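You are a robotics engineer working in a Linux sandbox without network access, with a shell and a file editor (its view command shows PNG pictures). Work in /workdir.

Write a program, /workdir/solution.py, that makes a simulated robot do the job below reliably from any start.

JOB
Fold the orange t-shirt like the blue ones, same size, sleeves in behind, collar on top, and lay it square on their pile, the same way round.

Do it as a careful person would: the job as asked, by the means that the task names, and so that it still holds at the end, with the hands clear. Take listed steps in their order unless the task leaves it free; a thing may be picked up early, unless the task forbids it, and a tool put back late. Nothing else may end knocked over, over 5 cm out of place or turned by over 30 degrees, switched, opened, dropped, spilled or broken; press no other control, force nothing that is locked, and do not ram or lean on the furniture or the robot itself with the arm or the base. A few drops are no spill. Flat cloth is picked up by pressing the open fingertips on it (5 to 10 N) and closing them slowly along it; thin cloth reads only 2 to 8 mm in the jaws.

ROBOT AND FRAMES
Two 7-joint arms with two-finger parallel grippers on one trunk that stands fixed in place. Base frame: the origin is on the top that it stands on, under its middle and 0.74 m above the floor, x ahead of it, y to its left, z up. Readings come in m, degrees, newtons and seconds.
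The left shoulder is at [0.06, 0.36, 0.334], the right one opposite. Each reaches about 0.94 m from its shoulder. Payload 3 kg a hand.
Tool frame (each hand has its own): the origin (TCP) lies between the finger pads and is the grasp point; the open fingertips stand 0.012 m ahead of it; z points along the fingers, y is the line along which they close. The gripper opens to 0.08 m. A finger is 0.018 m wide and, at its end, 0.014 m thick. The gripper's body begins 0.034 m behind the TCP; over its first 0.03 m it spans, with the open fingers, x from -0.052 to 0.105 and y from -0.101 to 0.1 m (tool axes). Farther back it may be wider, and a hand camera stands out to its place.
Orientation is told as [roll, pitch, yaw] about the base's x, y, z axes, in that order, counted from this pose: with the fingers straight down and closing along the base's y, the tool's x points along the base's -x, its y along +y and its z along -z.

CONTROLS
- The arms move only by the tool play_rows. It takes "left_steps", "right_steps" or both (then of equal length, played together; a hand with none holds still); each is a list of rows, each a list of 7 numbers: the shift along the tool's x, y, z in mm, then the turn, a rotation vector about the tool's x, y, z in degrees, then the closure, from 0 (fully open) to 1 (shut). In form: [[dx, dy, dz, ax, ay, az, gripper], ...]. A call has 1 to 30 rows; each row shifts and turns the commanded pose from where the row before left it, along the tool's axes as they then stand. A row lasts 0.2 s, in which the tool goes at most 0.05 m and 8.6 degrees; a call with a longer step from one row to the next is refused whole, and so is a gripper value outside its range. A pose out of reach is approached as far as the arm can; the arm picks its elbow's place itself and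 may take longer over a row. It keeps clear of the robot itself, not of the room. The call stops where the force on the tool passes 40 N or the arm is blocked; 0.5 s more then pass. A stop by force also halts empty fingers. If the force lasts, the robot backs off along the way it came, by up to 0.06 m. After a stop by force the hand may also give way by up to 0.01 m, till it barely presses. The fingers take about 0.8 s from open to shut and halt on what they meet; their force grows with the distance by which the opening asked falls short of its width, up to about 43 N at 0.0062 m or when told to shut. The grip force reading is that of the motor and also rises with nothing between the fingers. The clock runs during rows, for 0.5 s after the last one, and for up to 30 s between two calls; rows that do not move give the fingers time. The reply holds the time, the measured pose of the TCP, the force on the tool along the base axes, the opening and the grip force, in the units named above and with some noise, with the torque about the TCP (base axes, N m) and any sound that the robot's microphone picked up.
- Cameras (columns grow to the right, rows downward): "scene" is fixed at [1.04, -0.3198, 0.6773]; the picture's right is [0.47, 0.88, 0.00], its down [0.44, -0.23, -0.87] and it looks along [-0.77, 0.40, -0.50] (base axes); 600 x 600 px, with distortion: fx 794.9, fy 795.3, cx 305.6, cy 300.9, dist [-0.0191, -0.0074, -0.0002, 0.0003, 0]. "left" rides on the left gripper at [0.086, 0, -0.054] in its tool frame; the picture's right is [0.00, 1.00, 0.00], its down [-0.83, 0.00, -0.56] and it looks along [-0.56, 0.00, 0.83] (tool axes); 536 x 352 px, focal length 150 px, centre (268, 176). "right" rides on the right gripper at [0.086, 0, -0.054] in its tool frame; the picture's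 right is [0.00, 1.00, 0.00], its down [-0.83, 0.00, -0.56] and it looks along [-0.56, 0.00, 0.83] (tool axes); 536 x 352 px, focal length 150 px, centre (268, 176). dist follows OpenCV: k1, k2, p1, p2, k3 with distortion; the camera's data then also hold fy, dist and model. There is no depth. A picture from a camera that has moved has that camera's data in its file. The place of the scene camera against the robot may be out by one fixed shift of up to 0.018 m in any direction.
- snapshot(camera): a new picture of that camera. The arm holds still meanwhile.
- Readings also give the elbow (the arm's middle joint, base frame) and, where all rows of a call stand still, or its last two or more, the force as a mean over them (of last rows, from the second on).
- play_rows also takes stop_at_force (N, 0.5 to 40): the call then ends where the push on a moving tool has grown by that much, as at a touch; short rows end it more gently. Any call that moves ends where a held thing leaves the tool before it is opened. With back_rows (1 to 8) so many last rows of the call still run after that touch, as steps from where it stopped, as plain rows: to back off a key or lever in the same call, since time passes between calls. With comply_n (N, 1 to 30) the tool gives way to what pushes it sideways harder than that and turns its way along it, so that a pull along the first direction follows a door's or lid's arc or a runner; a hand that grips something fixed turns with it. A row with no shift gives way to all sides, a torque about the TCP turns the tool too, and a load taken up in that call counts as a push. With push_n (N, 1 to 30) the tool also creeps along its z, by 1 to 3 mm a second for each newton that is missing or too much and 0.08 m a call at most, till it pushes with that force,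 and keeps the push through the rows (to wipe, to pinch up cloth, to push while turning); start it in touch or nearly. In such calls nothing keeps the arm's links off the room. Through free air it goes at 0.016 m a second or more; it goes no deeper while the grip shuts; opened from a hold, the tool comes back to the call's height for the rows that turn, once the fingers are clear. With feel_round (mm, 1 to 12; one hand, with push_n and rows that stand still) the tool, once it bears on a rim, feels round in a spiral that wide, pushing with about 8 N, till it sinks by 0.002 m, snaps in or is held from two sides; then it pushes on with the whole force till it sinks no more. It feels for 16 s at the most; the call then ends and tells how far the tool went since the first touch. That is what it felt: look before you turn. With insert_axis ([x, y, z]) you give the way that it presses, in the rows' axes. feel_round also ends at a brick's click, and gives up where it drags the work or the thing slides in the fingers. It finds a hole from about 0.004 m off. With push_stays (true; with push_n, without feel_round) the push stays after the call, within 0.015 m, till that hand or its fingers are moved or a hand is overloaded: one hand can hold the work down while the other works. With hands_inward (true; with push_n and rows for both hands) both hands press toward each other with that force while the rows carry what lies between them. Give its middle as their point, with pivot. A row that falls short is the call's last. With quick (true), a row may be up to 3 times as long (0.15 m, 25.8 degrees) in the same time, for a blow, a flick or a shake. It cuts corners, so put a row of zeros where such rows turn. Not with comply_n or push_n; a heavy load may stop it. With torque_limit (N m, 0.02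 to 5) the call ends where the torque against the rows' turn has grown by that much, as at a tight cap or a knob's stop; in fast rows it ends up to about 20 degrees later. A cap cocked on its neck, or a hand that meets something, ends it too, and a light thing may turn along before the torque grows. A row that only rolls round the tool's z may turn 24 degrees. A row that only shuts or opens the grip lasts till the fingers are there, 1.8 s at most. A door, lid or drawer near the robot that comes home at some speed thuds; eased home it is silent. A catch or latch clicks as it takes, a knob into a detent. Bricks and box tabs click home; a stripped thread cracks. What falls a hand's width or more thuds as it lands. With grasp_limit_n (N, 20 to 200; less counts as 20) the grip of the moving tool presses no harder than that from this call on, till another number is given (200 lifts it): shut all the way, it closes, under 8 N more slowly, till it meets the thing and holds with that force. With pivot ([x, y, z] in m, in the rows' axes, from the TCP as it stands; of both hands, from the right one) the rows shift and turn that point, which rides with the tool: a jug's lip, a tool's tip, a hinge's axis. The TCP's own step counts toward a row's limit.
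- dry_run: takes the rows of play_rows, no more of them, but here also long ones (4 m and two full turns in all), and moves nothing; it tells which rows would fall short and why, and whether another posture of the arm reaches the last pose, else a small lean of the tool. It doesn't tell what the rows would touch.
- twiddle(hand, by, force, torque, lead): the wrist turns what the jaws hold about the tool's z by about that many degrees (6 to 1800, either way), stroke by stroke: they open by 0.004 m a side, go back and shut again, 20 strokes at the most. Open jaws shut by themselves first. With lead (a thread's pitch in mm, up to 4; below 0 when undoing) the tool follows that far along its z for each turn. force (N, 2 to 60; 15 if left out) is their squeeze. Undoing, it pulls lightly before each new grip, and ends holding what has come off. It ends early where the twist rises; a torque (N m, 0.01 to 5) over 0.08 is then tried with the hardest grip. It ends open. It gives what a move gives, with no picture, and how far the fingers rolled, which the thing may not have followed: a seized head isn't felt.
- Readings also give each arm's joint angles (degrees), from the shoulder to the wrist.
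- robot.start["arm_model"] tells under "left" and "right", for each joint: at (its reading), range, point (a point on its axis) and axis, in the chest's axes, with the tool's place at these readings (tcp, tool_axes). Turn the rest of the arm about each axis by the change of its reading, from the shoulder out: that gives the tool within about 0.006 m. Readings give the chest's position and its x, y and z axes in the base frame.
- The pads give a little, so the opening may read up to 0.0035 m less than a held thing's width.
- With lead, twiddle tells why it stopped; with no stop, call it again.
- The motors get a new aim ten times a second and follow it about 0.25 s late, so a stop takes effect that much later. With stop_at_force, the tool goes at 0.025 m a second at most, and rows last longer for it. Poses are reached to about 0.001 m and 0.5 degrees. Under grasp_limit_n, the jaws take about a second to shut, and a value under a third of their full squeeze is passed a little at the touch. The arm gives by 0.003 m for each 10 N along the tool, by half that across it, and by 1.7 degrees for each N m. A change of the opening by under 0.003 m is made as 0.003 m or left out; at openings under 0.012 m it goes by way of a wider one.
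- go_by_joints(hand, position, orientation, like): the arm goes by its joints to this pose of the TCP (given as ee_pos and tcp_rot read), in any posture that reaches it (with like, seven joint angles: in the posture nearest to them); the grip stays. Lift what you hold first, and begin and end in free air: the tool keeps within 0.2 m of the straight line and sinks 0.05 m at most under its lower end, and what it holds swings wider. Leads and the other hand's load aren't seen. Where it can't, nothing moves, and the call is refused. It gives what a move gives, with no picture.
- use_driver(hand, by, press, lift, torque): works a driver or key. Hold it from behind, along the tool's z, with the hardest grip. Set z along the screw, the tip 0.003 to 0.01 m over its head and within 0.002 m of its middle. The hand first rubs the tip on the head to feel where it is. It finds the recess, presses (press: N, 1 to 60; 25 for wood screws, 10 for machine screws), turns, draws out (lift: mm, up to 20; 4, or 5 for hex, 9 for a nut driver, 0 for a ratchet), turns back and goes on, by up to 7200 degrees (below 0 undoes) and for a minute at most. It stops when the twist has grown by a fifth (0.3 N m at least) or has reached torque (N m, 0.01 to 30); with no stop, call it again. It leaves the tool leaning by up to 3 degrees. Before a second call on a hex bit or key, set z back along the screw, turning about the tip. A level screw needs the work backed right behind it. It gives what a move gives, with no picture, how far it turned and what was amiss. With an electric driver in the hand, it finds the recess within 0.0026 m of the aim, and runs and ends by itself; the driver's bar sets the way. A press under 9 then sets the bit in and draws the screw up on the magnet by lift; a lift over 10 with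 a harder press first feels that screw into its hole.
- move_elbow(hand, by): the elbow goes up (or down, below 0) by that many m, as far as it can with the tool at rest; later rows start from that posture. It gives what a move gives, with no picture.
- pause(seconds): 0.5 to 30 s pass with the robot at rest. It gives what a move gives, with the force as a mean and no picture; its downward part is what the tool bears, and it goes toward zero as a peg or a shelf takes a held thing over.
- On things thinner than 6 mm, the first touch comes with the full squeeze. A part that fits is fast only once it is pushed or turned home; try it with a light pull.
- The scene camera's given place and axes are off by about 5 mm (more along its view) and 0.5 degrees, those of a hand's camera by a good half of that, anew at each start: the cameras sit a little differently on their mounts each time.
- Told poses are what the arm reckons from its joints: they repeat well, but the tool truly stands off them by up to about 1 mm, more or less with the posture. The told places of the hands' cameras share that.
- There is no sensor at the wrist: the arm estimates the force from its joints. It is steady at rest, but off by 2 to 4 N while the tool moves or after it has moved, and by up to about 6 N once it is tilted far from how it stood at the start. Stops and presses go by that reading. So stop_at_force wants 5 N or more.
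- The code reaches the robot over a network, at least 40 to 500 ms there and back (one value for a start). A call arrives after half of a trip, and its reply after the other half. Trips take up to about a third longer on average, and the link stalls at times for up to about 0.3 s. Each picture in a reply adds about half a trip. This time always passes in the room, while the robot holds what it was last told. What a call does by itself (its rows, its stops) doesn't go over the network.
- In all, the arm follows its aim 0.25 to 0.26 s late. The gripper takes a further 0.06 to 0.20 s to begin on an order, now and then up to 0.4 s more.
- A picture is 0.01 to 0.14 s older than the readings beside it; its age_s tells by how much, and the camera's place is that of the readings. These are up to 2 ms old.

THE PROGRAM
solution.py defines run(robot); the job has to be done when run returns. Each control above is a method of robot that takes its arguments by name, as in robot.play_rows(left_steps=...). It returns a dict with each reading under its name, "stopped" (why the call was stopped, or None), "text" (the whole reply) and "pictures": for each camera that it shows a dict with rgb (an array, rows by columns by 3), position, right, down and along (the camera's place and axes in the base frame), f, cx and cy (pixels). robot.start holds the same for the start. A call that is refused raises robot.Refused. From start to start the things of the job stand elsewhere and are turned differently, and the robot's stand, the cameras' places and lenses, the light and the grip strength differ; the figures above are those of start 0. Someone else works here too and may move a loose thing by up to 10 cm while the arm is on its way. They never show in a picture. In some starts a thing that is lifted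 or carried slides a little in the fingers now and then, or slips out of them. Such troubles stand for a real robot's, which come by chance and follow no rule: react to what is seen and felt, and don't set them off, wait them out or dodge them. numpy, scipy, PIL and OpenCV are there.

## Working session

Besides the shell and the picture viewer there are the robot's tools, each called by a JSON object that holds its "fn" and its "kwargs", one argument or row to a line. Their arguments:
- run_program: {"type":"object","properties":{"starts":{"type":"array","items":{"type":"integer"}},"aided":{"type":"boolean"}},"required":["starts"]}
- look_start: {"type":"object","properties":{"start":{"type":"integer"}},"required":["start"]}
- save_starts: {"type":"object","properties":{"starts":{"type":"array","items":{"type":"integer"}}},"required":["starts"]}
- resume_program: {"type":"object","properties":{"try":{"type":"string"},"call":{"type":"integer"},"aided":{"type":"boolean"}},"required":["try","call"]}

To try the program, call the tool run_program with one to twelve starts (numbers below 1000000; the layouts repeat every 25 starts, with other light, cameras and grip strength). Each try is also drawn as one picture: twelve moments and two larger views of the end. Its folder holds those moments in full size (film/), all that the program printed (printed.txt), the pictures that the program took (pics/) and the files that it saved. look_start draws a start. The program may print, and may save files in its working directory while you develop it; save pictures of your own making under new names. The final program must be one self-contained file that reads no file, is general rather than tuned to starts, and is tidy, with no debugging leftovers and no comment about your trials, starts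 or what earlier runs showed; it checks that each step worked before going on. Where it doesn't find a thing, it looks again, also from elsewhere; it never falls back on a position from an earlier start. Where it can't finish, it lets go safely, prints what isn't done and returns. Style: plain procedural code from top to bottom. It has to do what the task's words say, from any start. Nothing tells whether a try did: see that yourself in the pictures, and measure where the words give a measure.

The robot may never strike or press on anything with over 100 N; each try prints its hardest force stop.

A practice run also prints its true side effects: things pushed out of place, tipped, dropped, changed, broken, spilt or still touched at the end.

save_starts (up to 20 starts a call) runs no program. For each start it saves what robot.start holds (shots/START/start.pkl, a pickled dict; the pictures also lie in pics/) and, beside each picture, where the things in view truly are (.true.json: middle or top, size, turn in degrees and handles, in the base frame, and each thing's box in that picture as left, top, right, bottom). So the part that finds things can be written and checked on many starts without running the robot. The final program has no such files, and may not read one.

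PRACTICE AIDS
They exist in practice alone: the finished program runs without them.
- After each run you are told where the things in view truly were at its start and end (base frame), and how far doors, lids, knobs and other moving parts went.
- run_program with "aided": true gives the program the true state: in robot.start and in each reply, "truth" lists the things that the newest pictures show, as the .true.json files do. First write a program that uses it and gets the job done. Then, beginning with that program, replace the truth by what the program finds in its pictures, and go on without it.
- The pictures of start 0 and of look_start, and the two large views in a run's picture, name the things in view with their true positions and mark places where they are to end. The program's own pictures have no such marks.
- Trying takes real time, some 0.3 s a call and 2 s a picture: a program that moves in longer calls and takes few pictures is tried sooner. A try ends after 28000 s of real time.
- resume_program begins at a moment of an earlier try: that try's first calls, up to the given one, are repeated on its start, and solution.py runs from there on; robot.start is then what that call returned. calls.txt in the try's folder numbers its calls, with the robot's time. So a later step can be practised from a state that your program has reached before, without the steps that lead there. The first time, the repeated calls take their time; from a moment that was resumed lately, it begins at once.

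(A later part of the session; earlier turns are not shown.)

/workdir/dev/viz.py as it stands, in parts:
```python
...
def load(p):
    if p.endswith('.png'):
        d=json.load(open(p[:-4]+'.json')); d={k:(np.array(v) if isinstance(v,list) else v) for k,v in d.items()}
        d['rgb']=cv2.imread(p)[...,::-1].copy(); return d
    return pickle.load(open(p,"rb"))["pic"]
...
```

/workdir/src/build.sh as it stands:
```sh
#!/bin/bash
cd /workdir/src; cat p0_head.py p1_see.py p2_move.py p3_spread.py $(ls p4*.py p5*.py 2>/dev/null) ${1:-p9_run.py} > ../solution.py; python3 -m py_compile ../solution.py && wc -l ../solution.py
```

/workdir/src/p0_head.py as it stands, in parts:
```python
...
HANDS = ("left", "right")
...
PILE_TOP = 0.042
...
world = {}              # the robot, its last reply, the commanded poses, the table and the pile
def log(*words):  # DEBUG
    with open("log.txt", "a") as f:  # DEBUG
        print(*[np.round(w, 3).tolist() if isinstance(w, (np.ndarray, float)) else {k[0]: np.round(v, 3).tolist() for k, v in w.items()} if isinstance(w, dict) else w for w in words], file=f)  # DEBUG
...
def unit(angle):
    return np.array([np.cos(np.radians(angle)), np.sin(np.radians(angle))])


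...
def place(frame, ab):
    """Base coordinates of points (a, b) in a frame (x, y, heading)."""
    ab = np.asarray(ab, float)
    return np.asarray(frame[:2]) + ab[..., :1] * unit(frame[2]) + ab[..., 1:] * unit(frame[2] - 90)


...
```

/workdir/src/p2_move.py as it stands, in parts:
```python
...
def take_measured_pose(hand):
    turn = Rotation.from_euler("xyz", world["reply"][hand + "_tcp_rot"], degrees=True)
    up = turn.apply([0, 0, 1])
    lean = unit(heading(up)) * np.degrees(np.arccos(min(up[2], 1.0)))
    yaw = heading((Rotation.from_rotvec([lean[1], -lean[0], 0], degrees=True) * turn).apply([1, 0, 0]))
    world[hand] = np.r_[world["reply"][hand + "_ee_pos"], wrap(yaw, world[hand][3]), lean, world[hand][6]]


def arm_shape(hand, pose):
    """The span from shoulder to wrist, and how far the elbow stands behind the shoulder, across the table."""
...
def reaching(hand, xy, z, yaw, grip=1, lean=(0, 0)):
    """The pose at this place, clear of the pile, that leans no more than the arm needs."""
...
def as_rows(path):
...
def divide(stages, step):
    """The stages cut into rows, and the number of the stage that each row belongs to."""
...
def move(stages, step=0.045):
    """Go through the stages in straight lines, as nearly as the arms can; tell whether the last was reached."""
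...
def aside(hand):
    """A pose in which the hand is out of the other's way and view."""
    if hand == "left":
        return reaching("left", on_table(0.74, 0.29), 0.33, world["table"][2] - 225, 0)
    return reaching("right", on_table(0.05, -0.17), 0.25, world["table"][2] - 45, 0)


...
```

View /workdir/my/a.png

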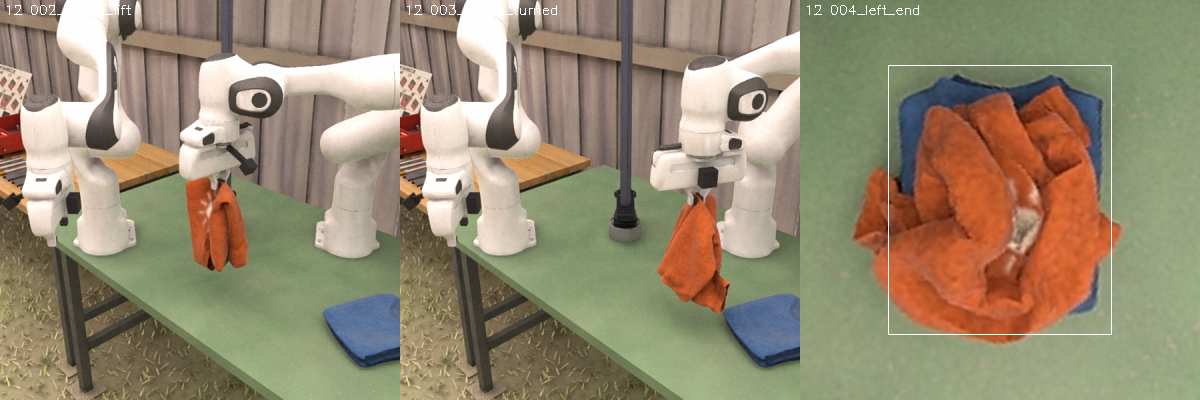

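```bash
cd /workdir && grep -E "^move|ELBOW|SKIP" runs/034_start12/log.txt | sed -E 's/, \[-?[0-9.]+, -?[0-9.]+, -?[0-9.]+\], ([0-9.]+)\)/ \1)/g' | cut -c1-150 | sed -n '1,3p;9,20p'; echo; sed -n '/^stack/,$p' runs/032_start12/log.txt | grep -E "^move" | sed -E 's/, \[-?[0-9.]+, -?[0-9.]+, -?[0-9.]+\], ([0-9.]+)\)/ \1)/g' | cut -c1-170 | grep -v "0\.0[0-3][0-9]*\], \[" | head -8; cat dev/ik.py | head -60
```

```text
move t 193.1 ('l', [0.5219, 0.2919, 0.2809], [-105.0, 0.0, -0.0] 0.075) ('r', [0.2966, -0.0716, 0.2845], [121.0, -10.0, 10.0] 0.0776) elb 0.45/0.27 []
move t 196.3 ('l', [0.354, -0.0564, 0.1705], [-137.0, 0.0, 0.0] 0.06) ('r', [0.4367, -0.3639, 0.2496], [90.0, 0.0, 0.0] 0.0776) elb 0.06/0.12 []
move t 198.0 ('l', [0.3536, -0.0575, 0.1044], [-137.0, 0.0, 0.0] 0.06) elb 0.03/0.06 []
move t 203.5 ('l', [0.3543, -0.0581, 0.0171], [-137.0, 0.0, 0.0] 0.06) elb -0.00/-0.02 []
move t 205.5 ('l', [0.3535, -0.0588, 0.0172], [-137.0, 0.0, 0.0] 0.0042) elb -0.00/-0.02 []
move t 208.0 ('l', [0.3191, -0.0195, 0.3114], [-137.0, 0.0, 0.0] 0.0042) elb 0.15/0.29 []
move t 212.4 ('l', [0.4219, 0.1436, 0.3201], [19.0, 0.0, 0.0] 0.004) elb 0.38/0.35 []
move t 215.4 ('l', [0.4212, 0.3787, 0.3142], [19.0, 0.0, 0.0] 0.004) elb 0.62/0.11 ['the left forearm leant on something, up to 97 N', 'stopped in row
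move t 216.3 ('l', [0.4215, 0.38, 0.3129], [19.0, 0.0, 0.0] 0.004) elb 0.62/0.11 ['the left forearm leant on something, up to 38 N', 'stopped in row 2
move t 217.1 ('l', [0.4223, 0.3814, 0.3088], [19.0, 0.0, 0.0] 0.004) elb 0.62/0.11 ['the left forearm leant on something, up to 38 N', 'stopped in row
move t 219.4 ('l', [0.4901, 0.2661, 0.0727], [19.0, 0.0, 0.0] 0.004) elb 0.37/0.11 ['the left forearm leant on something, up to 7 N']
move t 220.6 ('l', [0.4901, 0.2663, 0.0719], [19.0, 0.0, 0.0] 0.04) elb 0.37/0.11 []
move t 223.2 ('l', [0.4829, 0.2705, 0.1705], [-8.0, 0.0, -5.0] 0.05) ('r', [0.4377, -0.3648, 0.2494], [90.0, 0.0, 0.0] 0.0776) elb 0.41/0.22 []
move t 225.2 ('l', [0.4749, 0.275, 0.2325], [-42.0, 0.0, -11.0] 0.0632) ('r', [0.4377, -0.3647, 0.2492], [90.0, 0.0, 0.0] 0.0776) elb 0.42/0.28 []
move t 227.0 ('l', [0.4651, 0.2809, 0.3081], [-83.0, 0.0, -19.0] 0.0752) ('r', [0.4376, -0.3648, 0.2492], [90.0, 0.0, 0.0] 0.0776) elb 0.42/0.33 []

move t 227.1 ('l', [0.2338, 0.0618, 0.1934], [-46.0, -2.0, 1.0] 0.0066) ('r', [0.3407, -0.0507, 0.1829], [134.0, 3.0, -4.0] 0.0066) elb 0.42/0.34 []
move t 228.3 ('l', [0.2342, 0.0623, 0.3201], [-46.0, 2.0, -6.0] 0.0066) ('r', [0.3406, -0.0492, 0.3096], [134.0, 9.0, -9.0] 0.0066) elb 0.47/0.43 []
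move t 229.9 ('l', [0.2948, 0.1631, 0.3202], [-73.0, 3.0, -4.0] 0.0064) ('r', [0.3425, 0.0654, 0.3098], [107.0, 4.0, -12.0] 0.0064) elb 0.48/0.50 []
move t 234.3 ('l', [0.4937, 0.4884, 0.3221], [-161.0, 6.0, 2.0] 0.006) ('r', [0.348, 0.4374, 0.3103], [19.0, -10.0, -22.0] 0.006) elb 0.52/0.29 []
move t 236.9 ('l', [0.5088, 0.4434, 0.2262], [-161.0, 6.0, 2.0] 0.006) ('r', [0.3637, 0.3925, 0.2126], [19.0, -3.0, -1.0] 0.006) elb 0.56/0.08 ['stopped in row 5 (left ha
move t 237.7 ('l', [0.5094, 0.4417, 0.2249], [-161.0, 6.0, 2.0] 0.006) ('r', [0.3644, 0.3919, 0.2135], [19.0, -3.0, -1.0] 0.006) elb 0.56/0.08 ['stopped in row 2 (left ha
move t 239.1 ('l', [0.5176, 0.4211, 0.1997], [-161.0, 6.0, 2.0] 0.006) ('r', [0.3789, 0.3517, 0.1772], [19.0, -3.0, -1.0] 0.006) elb 0.54/0.08 ['left hand out of reach, a
move t 240.7 ('l', [0.5279, 0.3916, 0.1697], [-161.0, 6.0, 2.0] 0.006) ('r', [0.3874, 0.3272, 0.1544], [19.0, -3.0, -1.0] 0.006) elb 0.51/0.08 ['left hand out of reach, a
import numpy as np, pickle
from scipy.spatial.transform import Rotation as Rot
def fk(m,q):
    R=np.eye(3); t=np.zeros(3); ax=[]; pt=[]
    for a,p,q0,qi in zip(np.array(m['axis']),np.array(m['point']),m['at'],q):
        a=a/np.linalg.norm(a)
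        ax.append(R@a); pt.append(R@p+t)
        Ri=Rot.from_rotvec(a*np.radians(qi-q0)).as_matrix()
        t=R@(p-Ri@p)+t; R=R@Ri
    tcp=R@np.array(m['tcp'])+t
    T=R@np.array(m['tool_axes']).T
    J=np.array([np.r_[np.cross(a,tcp-p),a] for a,p in zip(ax,pt)]).T
    return tcp+[0,0,0.334],T,J,np.array(pt)+[0,0,0.334]
def track(m,q,p,R,n=10,w=None,null=None):
    q=np.array(q,float)
    p0,R0,_,_=fk(m,q)
    rv=Rot.from_matrix(R@R0.T).as_rotvec()
    w=np.ones(7) if w is None else w
    for i in list(range(1,n+1))+[n,n]:
        pc,Rc,J,_=fk(m,q)
        e=np.r_[p0+(p-p0)*i/n-pc,Rot.from_matrix(Rot.from_rotvec(rv*i/n).as_matrix()@R0@Rc.T).as_rotvec()]
        q+=np.degrees(w*np.linalg.lstsq(J*w,e,rcond=None)[0])
    return q
```

```bash
cd /workdir && cat > src/x2.py <<'E'
def run(robot):
    world.clear()
    world.update(robot=robot, reply=robot.start, table=np.r_[0.388 * unit(-45), 135])
    for hand, yaw in zip(HANDS, (-90, 90)):
        world[hand] = np.r_[0, 0, 0, yaw, 0, 0, 0]
        take_measured_pose(hand)
    move([{"right": aside("right")}])
    def go(p, step=0.045, chunk=2):
        path, _ = divide([{"left": np.array(p, float)}], step)
        for k in range(0, len(path), chunk):
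            r = world["reply"] = robot.play_rows(**as_rows(path[k:k + chunk]))
            world.update(path[k:k + chunk][-1])
            e = r["left_elbow"]
            print(np.round(world["left"][:6], 2).tolist(), r["left_joint angles"], e, "%.2f/%.2f" % (e[1] - e[0], 0.3 + 1.414 * arm_shape("left", world["left"])[1]), r["stopped"] or "")
            if e[1] - e[0] > 0.55:
                print("abort"); return
        print()
    go([0.42, 0.14, 0.32, 19, 0, 0, 0], chunk=30)
    go([0.40, 0.47, 0.32, 19, 0, 0, 0])
    go([0.6, 0.45, 0.33, -90, 0, 0, 0], chunk=30)
    go([0.39, 0.24, 0.25, -70, 0, 0, 0])
    go([0.42, 0.14, 0.32, -120, 0, 0, 0], chunk=30)
    go([0.49, 0.49, 0.32, -160, 0, 0, 0])
E
src/build.sh x2.py
```

```text
940 ../solution.py
```

{"fn": "run_program", "kwargs": {
  "starts": [12]
}}

```text
start 12: the program ran to its end; ended at 21 s after 16 calls; force stops 0; side effects: none; picture: runs/035_start12/film.png
truly, at the start (base frame, m): orange t-shirt middle [0.221, 0.063, 0.026], its own corners (two of the hem, then the upper outer ends) [[0.211, 0.078, 0.001], [0.205, 0.012, 0.001], [0.202, -0.03, 0.005], [0.21, 0.161, 0.001]], the middle of its top edge [0.155, -0.031, 0.001], 24% lying open; folded blue t-shirt middle [0.464, 0.347, 0.031], turned 20.0 degrees; folded blue t-shirt middle [0.465, 0.355, 0.01], turned 17.0 degrees
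truly, at the end (base frame, m): orange t-shirt middle [0.221, 0.063, 0.026], its own corners (two of the hem, then the upper outer ends) [[0.211, 0.078, 0.001], [0.205, 0.012, 0.001], [0.202, -0.03, 0.005], [0.21, 0.161, 0.001]], the middle of its top edge [0.155, -0.031, 0.001], 24% lying open; folded blue t-shirt middle [0.464, 0.347, 0.031], turned 20.0 degrees; folded blue t-shirt middle [0.465, 0.355, 0.01], turned 17.0 degrees
[0.42, 0.14, 0.32, 19.0, 0.0, 0.0] [5.5, -23.4, 24.5, 142.9, 11.0, 58.8, 41.7] [0.0009, 0.3311, 0.6541] 0.33/0.35 

[0.42, 0.22, 0.32, 19.0, 0.0, 0.0] [3.2, -30.2, 16.8, 149.3, 10.0, 60.0, 31.7] [-0.032, 0.341, 0.6472] 0.37/0.40 
[0.41, 0.3, 0.32, 19.0, 0.0, 0.0] [-0.9, -34.7, 9.1, 153.3, 6.2, 61.0, 22.4] [-0.053, 0.3451, 0.64] 0.40/0.43 
[0.4, 0.39, 0.32, 19.0, 0.0, 0.0] [-6.2, -35.9, 1.4, 154.6, 1.3, 61.3, 13.2] [-0.0569, 0.3452, 0.638] 0.40/0.41 
[0.4, 0.47, 0.32, 19.0, 0.0, 0.0] [-11.5, -33.7, -6.3, 152.8, -3.6, 60.8, 3.9] [-0.0468, 0.347, 0.642] 0.39/0.37 

[0.6, 0.45, 0.33, -90.0, 0.0, 0.0] [6.5, 0.3, -16.1, 118.4, 0.1, 61.5, -99.8] [0.143, 0.373, 0.6501] 0.23/0.23 

[0.54, 0.39, 0.31, -84.29, 0.0, 0.0] [8.9, -10.0, -12.2, 133.5, -2.5, 56.2, -86.1] [0.0871, 0.3731, 0.6587] 0.29/0.27 
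[0.48, 0.33, 0.28, -78.57, 0.0, 0.0] [10.9, -18.6, -6.5, 146.1, -2.9, 52.2, -71.9] [0.0392, 0.3739, 0.66] 0.33/0.32 
[0.42, 0.27, 0.26, -72.86, 0.0, 0.0] [14.0, -25.7, 0.1, 156.0, -0.2, 49.6, -58.9] [-0.001, 0.3749, 0.655] 0.38/0.38 
[0.39, 0.24, 0.25, -70.0, 0.0, 0.0] [16.3, -28.5, 4.0, 160.2, 2.1, 48.2, -51.6] [-0.0169, 0.3772, 0.6509] 0.39/0.40 

[0.42, 0.14, 0.32, -120.0, 0.0, 0.0] [29.5, -20.9, 1.8, 142.4, 0.7, 58.6, -89.1] [0.028, 0.3749, 0.6589] 0.35/0.35 

[0.44, 0.23, 0.32, -130.0, 0.0, 0.0] [26.4, -25.1, -6.7, 146.1, -3.1, 58.9, -108.0] [0.0109, 0.395, 0.6549] 0.38/0.38 
[0.45, 0.32, 0.32, -140.0, 0.0, 0.0] [23.2, -26.4, -15.9, 146.3, -7.7, 59.4, -127.2] [0.0051, 0.4079, 0.6519] 0.40/0.37 
[0.47, 0.4, 0.32, -150.0, 0.0, 0.0] [20.9, -24.5, -25.3, 143.4, -11.4, 59.7, -146.8] [0.0132, 0.415, 0.653] 0.40/0.34 
[0.49, 0.49, 0.32, -160.0, 0.0, 0.0] [19.8, -19.4, -34.8, 137.4, -12.5, 59.5, -166.7] [0.0371, 0.4179, 0.655] 0.38/0.31
```

```bash
cd /workdir && cat > /tmp/t.py <<'E'
import re,glob
for f in sorted(glob.glob('runs/03[124]_start*/log.txt')):
    prev=None; pl=''
    for l in open(f):
        m=re.search(r"elb (\S+)/(\S+)",l)
        if not m: 
            if l.startswith(('side','half','stack','spots','near','packet')): st=l.split()[0]
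            continue
        d=float(m[1])-float(m[2])
        h=re.findall(r"\('(\w)', \[([^\]]*)\], \[([^\]]*)\]",l)
        cur=' '.join('%s(%s|%s)'%(a,','.join('%.2f'%float(x) for x in b.split(',')),c.replace('.0','').replace(' ','')) for a,b,c in h)+' '+m[0]
        if prev is not None and d-prev>0.07 and d>0.09: print(f[5:16],st,pl,' -> ',cur)
        prev=d; pl=cur
E
python3 /tmp/t.py | cut -c1-260; python3 -c "
import pickle;s=pickle.load(open('shots/0/start.pkl','rb'));print(s['arm_model']['left']['range'], s['arm_model']['right']['range'])"
```

```text
031_start1/ spots l(0.45,0.18,0.46|-135,0,0) r(0.25,-0.02,0.46|45,0,0) elb 0.37/0.37  ->  l(0.29,0.38,0.45|-135,30,2) r(0.09,0.18,0.45|45,0,0) elb 0.53/0.43
031_start12 spots l(0.32,0.20,0.24|-63,0,0) r(0.34,-0.03,0.28|136,-6,6) elb 0.45/0.47  ->  l(0.11,0.01,0.17|-43,0,0) r(0.38,-0.16,0.17|137,0,0) elb 0.41/0.31
031_start7/ spots l(0.45,0.18,0.46|-135,0,0) r(0.25,-0.03,0.46|45,0,0) elb 0.37/0.36  ->  l(0.29,0.38,0.45|-135,30,2) r(0.09,0.17,0.45|45,0,0) elb 0.51/0.42
032_start0/ packet l(0.60,0.45,0.33|-90,0,0) r(0.26,0.06,0.30|135,-14,14) elb 0.23/0.23  ->  l(0.16,-0.01,0.17|-30,0,0) r(0.32,-0.10,0.17|150,0,0) elb 0.44/0.27
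032_start1/ side l(0.25,0.17,0.17|-54,4,-10) r(0.37,-0.06,0.17|136,-3,3) elb 0.38/0.39  ->  l(0.60,0.45,0.33|-90,-0,0) r(0.20,0.05,0.37|135,-14,14) elb 0.47/0.24
032_start1/ half l(0.26,0.10,0.03|-132,2,3) r(0.17,-0.02,0.05|48,-4,-4) elb 0.17/0.09  ->  l(0.59,0.45,0.33|-90,0,0) r(0.22,0.04,0.30|135,-14,14) elb 0.47/0.24
032_start1/ stack l(0.45,0.30,0.31|-131,0,0) r(0.35,0.19,0.31|49,-8,-9) elb 0.43/0.37  ->  l(0.61,0.16,0.07|-131,0,0) r(0.51,0.05,0.07|49,-8,-9) elb 0.19/0.01
032_start12 side l(0.18,0.03,0.02|-46,0,0) r(0.32,-0.11,0.02|134,0,0) elb 0.03/0.07  ->  l(0.60,0.45,0.33|-90,0,0) r(0.22,0.06,0.37|135,-14,14) elb 0.46/0.23
032_start12 side l(0.34,0.20,0.10|-49,3,-2) r(0.49,-0.04,0.10|131,0,0) elb 0.32/0.23  ->  l(0.34,0.20,0.03|-49,0,0) r(0.49,-0.04,0.03|131,0,0) elb 0.28/0.08
032_start12 side l(0.21,0.09,0.02|-49,1,-2) r(0.43,-0.09,0.02|131,0,0) elb 0.09/0.08  ->  l(0.60,0.45,0.33|-90,0,0) r(0.22,0.05,0.37|135,-14,14) elb 0.47/0.23
032_start12 half l(0.48,-0.10,0.20|-139,2,2) r(0.37,-0.20,0.20|41,-4,-4) elb 0.00/0.03  ->  l(0.29,0.12,0.04|-139,2,2) r(0.18,0.02,0.03|41,-5,-4) elb 0.26/0.09
032_start12 half l(0.33,0.17,0.15|-132,3,0) r(0.18,0.02,0.15|55,-6,-1) elb 0.40/0.30  ->  l(0.60,0.45,0.33|-90,0,0) r(0.23,0.06,0.30|135,-14,14) elb 0.47/0.23
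032_start12 stack l(0.29,0.16,0.32|-73,3,-4) r(0.34,0.07,0.31|107,4,-12) elb 0.48/0.50  ->  l(0.49,0.49,0.32|-161,6,2) r(0.35,0.44,0.31|19,-10,-22) elb 0.52/0.29
032_start12 stack l(0.49,0.49,0.32|-161,6,2) r(0.35,0.44,0.31|19,-10,-22) elb 0.52/0.29  ->  l(0.51,0.44,0.23|-161,6,2) r(0.36,0.39,0.21|19,-3,-1) elb 0.56/0.08
032_start18 side l(0.17,0.03,0.10|-90,0,0) r(0.32,-0.09,0.12|135,-14,14) elb 0.18/0.24  ->  l(0.60,0.45,0.33|-90,0,0) r(0.22,0.07,0.37|135,-14,14) elb 0.46/0.24
032_start18 side l(0.30,0.17,0.02|-106,-6,-19) r(0.48,0.00,0.02|144,8,-6) elb 0.09/0.06  ->  l(0.27,0.14,0.07|-106,0,0) r(0.46,-0.03,0.05|144,0,0) elb 0.18/0.07
032_start18 side l(0.21,0.05,0.02|-106,0,0) r(0.43,-0.08,0.02|144,0,0) elb 0.03/0.07  ->  l(0.60,0.45,0.33|-90,0,0) r(0.21,0.04,0.37|135,-14,14) elb 0.45/0.24
032_start18 half l(0.26,0.09,0.03|-125,2,2) r(0.16,-0.06,0.04|55,1,2) elb 0.12/0.08  ->  l(0.60,0.45,0.33|-90,0,0) r(0.23,0.02,0.30|135,-14,14) elb 0.46/0.24
032_start18 stack l(0.27,0.15,0.31|-74,3,-8) r(0.32,0.00,0.31|106,2,-2) elb 0.38/0.50  ->  l(0.47,0.34,0.31|-139,0,0) r(0.31,0.21,0.31|41,0,0) elb 0.54/0.35
032_start4/ half l(0.27,0.10,0.03|-138,7,6) r(0.18,0.01,0.04|42,-2,-2) elb 0.15/0.08  ->  l(0.59,0.45,0.33|-90,0,0) r(0.23,0.05,0.30|135,-14,14) elb 0.45/0.24
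032_start4/ stack l(0.30,0.14,0.31|-73,3,-5) r(0.34,0.05,0.31|107,6,-15) elb 0.45/0.47  ->  l(0.42,0.27,0.31|-162,0,0) r(0.38,0.18,0.31|18,-18,-16) elb 0.42/0.25
032_start4/ stack l(0.42,0.27,0.31|-162,0,0) r(0.38,0.18,0.31|18,-18,-16) elb 0.42/0.25  ->  l(0.43,0.29,0.31|-162,0,0) r(0.38,0.18,0.31|18,-11,-4) elb 0.49/0.02
032_start6/ half l(0.26,0.10,0.03|-132,4,4) r(0.17,0.00,0.04|48,-4,-4) elb 0.09/0.09  ->  l(0.60,0.45,0.33|-90,0,0) r(0.22,0.05,0.30|135,-14,14) elb 0.42/0.24
032_start6/ stack l(0.30,0.17,0.31|-75,3,-4) r(0.34,0.06,0.31|105,6,-10) elb 0.47/0.49  ->  l(0.48,0.43,0.31|-142,5,4) r(0.36,0.34,0.31|38,-5,-4) elb 0.57/0.31
034_start12 stack l(0.42,0.14,0.32|19,0,0) elb 0.38/0.35  ->  l(0.42,0.38,0.31|19,0,0) elb 0.62/0.11
[[-164.0, 164.0], [-99.0, 99.0], [-164.0, 164.0], [6.0, 174.0], [-164.0, 164.0], [-33.0, 179.0], [-209.0, 119.0]] [[-164.0, 164.0], [-99.0, 99.0], [-164.0, 164.0], [6.0, 174.0], [-164.0, 164.0], [-33.0, 179.0], [-209.0, 119.0]]
```

```bash
cd /workdir && python3 - <<'E'
s=open('src/x2.py').read()
i=s.index('    def go(')
s=s[:i]+'''    def go(ps, step=0.045, chunk=2):
        path, _ = divide([{"left": np.array(p, float)} for p in ps], step)
        for k in range(0, len(path), chunk):
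            t = world["reply"]["clock"]
            r = world["reply"] = robot.play_rows(**as_rows(path[k:k + chunk]))
            world.update(path[k:k + chunk][-1])
            e = r["left_elbow"]
            print(np.round(world["left"][:6], 2).tolist(), r["left_joint angles"], e, "%.2f/%.2f" % (e[1] - e[0], 0.3 + 1.414 * arm_shape("left", world["left"])[1]), r["stopped"] or "", "%.1f" % (r["clock"] - t))
            if r["stopped"]:
                take_measured_pose("left"); return
        print()
    def up():
        r = world["reply"] = robot.move_elbow(hand="left", by=0.2); print("up", r["left_joint angles"], r["left_elbow"])
    pile = np.array([0.464, 0.347, 109])
    way = np.array([(0.135, 0.27), (0.13, 0.225), (0.095, 0.18), (-0.045, 0.075)]) + [0, PILE_TOP]
    ps = [reaching("left", place(pile, (a, 0)), z, 19, 0) for a, z in way]
    go([[0.42, 0.14, 0.32, 19, 0, 0, 0]], chunk=30)
    go(ps, 0.035, 4)
    go([[0.42, 0.14, 0.32, 19, 0, 0, 0]], chunk=30)
    up()
    go(ps, 0.035, 30)
    go([[0.42, 0.14, 0.32, 19, 0, 0, 0]], chunk=30)
    up()
    go([[0.2, 0.08, 0.13, -45, 0, 0, 0]], chunk=30)
    go([[0.6, 0.45, 0.33, -90, 0, 0, 0]], chunk=3)
    up()
    go([[0.2, 0.08, 0.13, -45, 0, 0, 0]], chunk=30)
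    go([[0.6, 0.45, 0.33, -90, 0, 0, 0]], chunk=30)
    up()
'''
open('src/x2.py','w').write(s)
E
src/build.sh x2.py
```

```text
953 ../solution.py
```

{"fn": "run_program", "kwargs": {
  "starts": [12]
}}

```text
start 12: the program ran to its end; ended at 38 s after 22 calls; force stops 0; side effects: none; picture: runs/036_start12/film.png
truly, at the start (base frame, m): orange t-shirt middle [0.221, 0.063, 0.026], its own corners (two of the hem, then the upper outer ends) [[0.211, 0.078, 0.001], [0.205, 0.012, 0.001], [0.202, -0.03, 0.005], [0.21, 0.161, 0.001]], the middle of its top edge [0.155, -0.031, 0.001], 24% lying open; folded blue t-shirt middle [0.464, 0.347, 0.031], turned 20.0 degrees; folded blue t-shirt middle [0.465, 0.355, 0.01], turned 17.0 degrees
truly, at the end (base frame, m): orange t-shirt middle [0.221, 0.063, 0.026], its own corners (two of the hem, then the upper outer ends) [[0.211, 0.078, 0.001], [0.205, 0.012, 0.001], [0.202, -0.03, 0.005], [0.21, 0.161, 0.001]], the middle of its top edge [0.155, -0.031, 0.001], 24% lying open; folded blue t-shirt middle [0.464, 0.347, 0.031], turned 20.0 degrees; folded blue t-shirt middle [0.465, 0.355, 0.01], turned 17.0 degrees
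[0.42, 0.14, 0.32, 19.0, 0.0, 0.0] [5.5, -23.2, 24.5, 142.7, 11.0, 58.9, 41.6] [0.0009, 0.3311, 0.6541] 0.33/0.35  1.2

[0.42, 0.27, 0.32, 19.0, 0.0, 0.0] [0.4, -31.4, 12.3, 151.2, 7.5, 59.8, 26.1] [-0.036, 0.343, 0.6462] 0.38/0.41  1.5
[0.42, 0.41, 0.31, 19.0, 0.0, 0.0] [-7.8, -31.9, 0.2, 152.7, 0.2, 59.3, 11.1] [-0.0361, 0.347, 0.6459] 0.38/0.38  1.5
[0.42, 0.47, 0.27, 19.0, 0.0, 0.0] [-11.4, -25.0, -5.5, 154.5, -3.0, 50.6, 4.3] [-0.0, 0.3559, 0.6548] 0.36/0.34  1.3
[0.45, 0.38, 0.18, 19.0, 0.0, 0.0] [-5.2, -10.8, 2.0, 156.9, 0.5, 34.0, 15.2] [0.0822, 0.359, 0.66] 0.28/0.28  1.3
[0.48, 0.3, 0.12, 19.0, 0.0, 0.0] [-0.2, 4.4, 7.6, 152.1, -1.5, 23.7, 27.6] [0.166, 0.35, 0.643] 0.18/0.18  1.2

[0.42, 0.14, 0.32, 19.0, 0.0, 0.0] [11.5, -22.3, 19.0, 142.7, 8.2, 58.6, 43.8] [0.0081, 0.343, 0.6559] 0.33/0.35  1.7

up [11.5, -22.2, 18.9, 142.7, 8.3, 58.6, 43.6] [0.009, 0.343, 0.6558]
[0.48, 0.3, 0.12, 19.0, 0.0, 0.0] [5.4, 4.3, 2.1, 152.2, -0.3, 23.6, 26.7] [0.165, 0.347, 0.6429] 0.18/0.18  4.5

[0.42, 0.14, 0.32, 19.0, 0.0, 0.0] [16.4, -21.5, 14.2, 142.5, 6.2, 58.5, 45.3] [0.015, 0.352, 0.6569] 0.34/0.35  2.5

up [16.4, -21.5, 14.2, 142.5, 6.2, 58.5, 45.3] [0.015, 0.352, 0.6569]
[0.2, 0.08, 0.13, -45.0, 0.0, 0.0] [44.6, -14.9, 23.2, 171.5, 14.7, 23.0, 8.6] [0.0311, 0.343, 0.6589] 0.31/0.30  2.4

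[0.29, 0.17, 0.18, -55.38, 0.0, 0.0] [34.6, -26.8, 7.0, 172.3, 5.8, 34.7, -19.4] [-0.0028, 0.3909, 0.6531] 0.39/0.40  1.9
[0.38, 0.25, 0.22, -65.77, 0.0, 0.0] [24.5, -26.7, -6.6, 163.5, -4.3, 43.0, -44.1] [0.0011, 0.3971, 0.6532] 0.40/0.39  1.2
[0.48, 0.34, 0.27, -76.15, 0.0, 0.0] [21.0, -18.2, -17.7, 147.5, -7.1, 50.4, -67.5] [0.046, 0.392, 0.6589] 0.35/0.32  1.1
[0.57, 0.42, 0.31, -86.54, 0.0, 0.0] [19.4, -5.1, -25.9, 126.6, -2.3, 58.1, -91.7] [0.1152, 0.3789, 0.6549] 0.26/0.25  1.1
[0.6, 0.45, 0.33, -90.0, 0.0, 0.0] [18.1, 0.3, -27.6, 118.6, 0.4, 61.2, -99.9] [0.1427, 0.3729, 0.6499] 0.23/0.23  0.8

up [18.2, 0.2, -27.6, 118.7, 0.2, 61.1, -99.7] [0.1419, 0.3728, 0.6499]
[0.2, 0.08, 0.13, -45.0, 0.0, 0.0] [45.4, -14.9, 22.5, 171.4, 14.0, 23.3, 9.5] [0.0318, 0.3431, 0.659] 0.31/0.30  3.2

[0.6, 0.45, 0.33, -90.0, 0.0, 0.0] [19.1, 0.3, -28.5, 118.5, 0.3, 61.4, -99.8] [0.143, 0.3731, 0.65] 0.23/0.23  3.2

up [19.1, 0.2, -28.5, 118.7, 0.2, 61.1, -99.5] [0.1421, 0.3729, 0.65]
```

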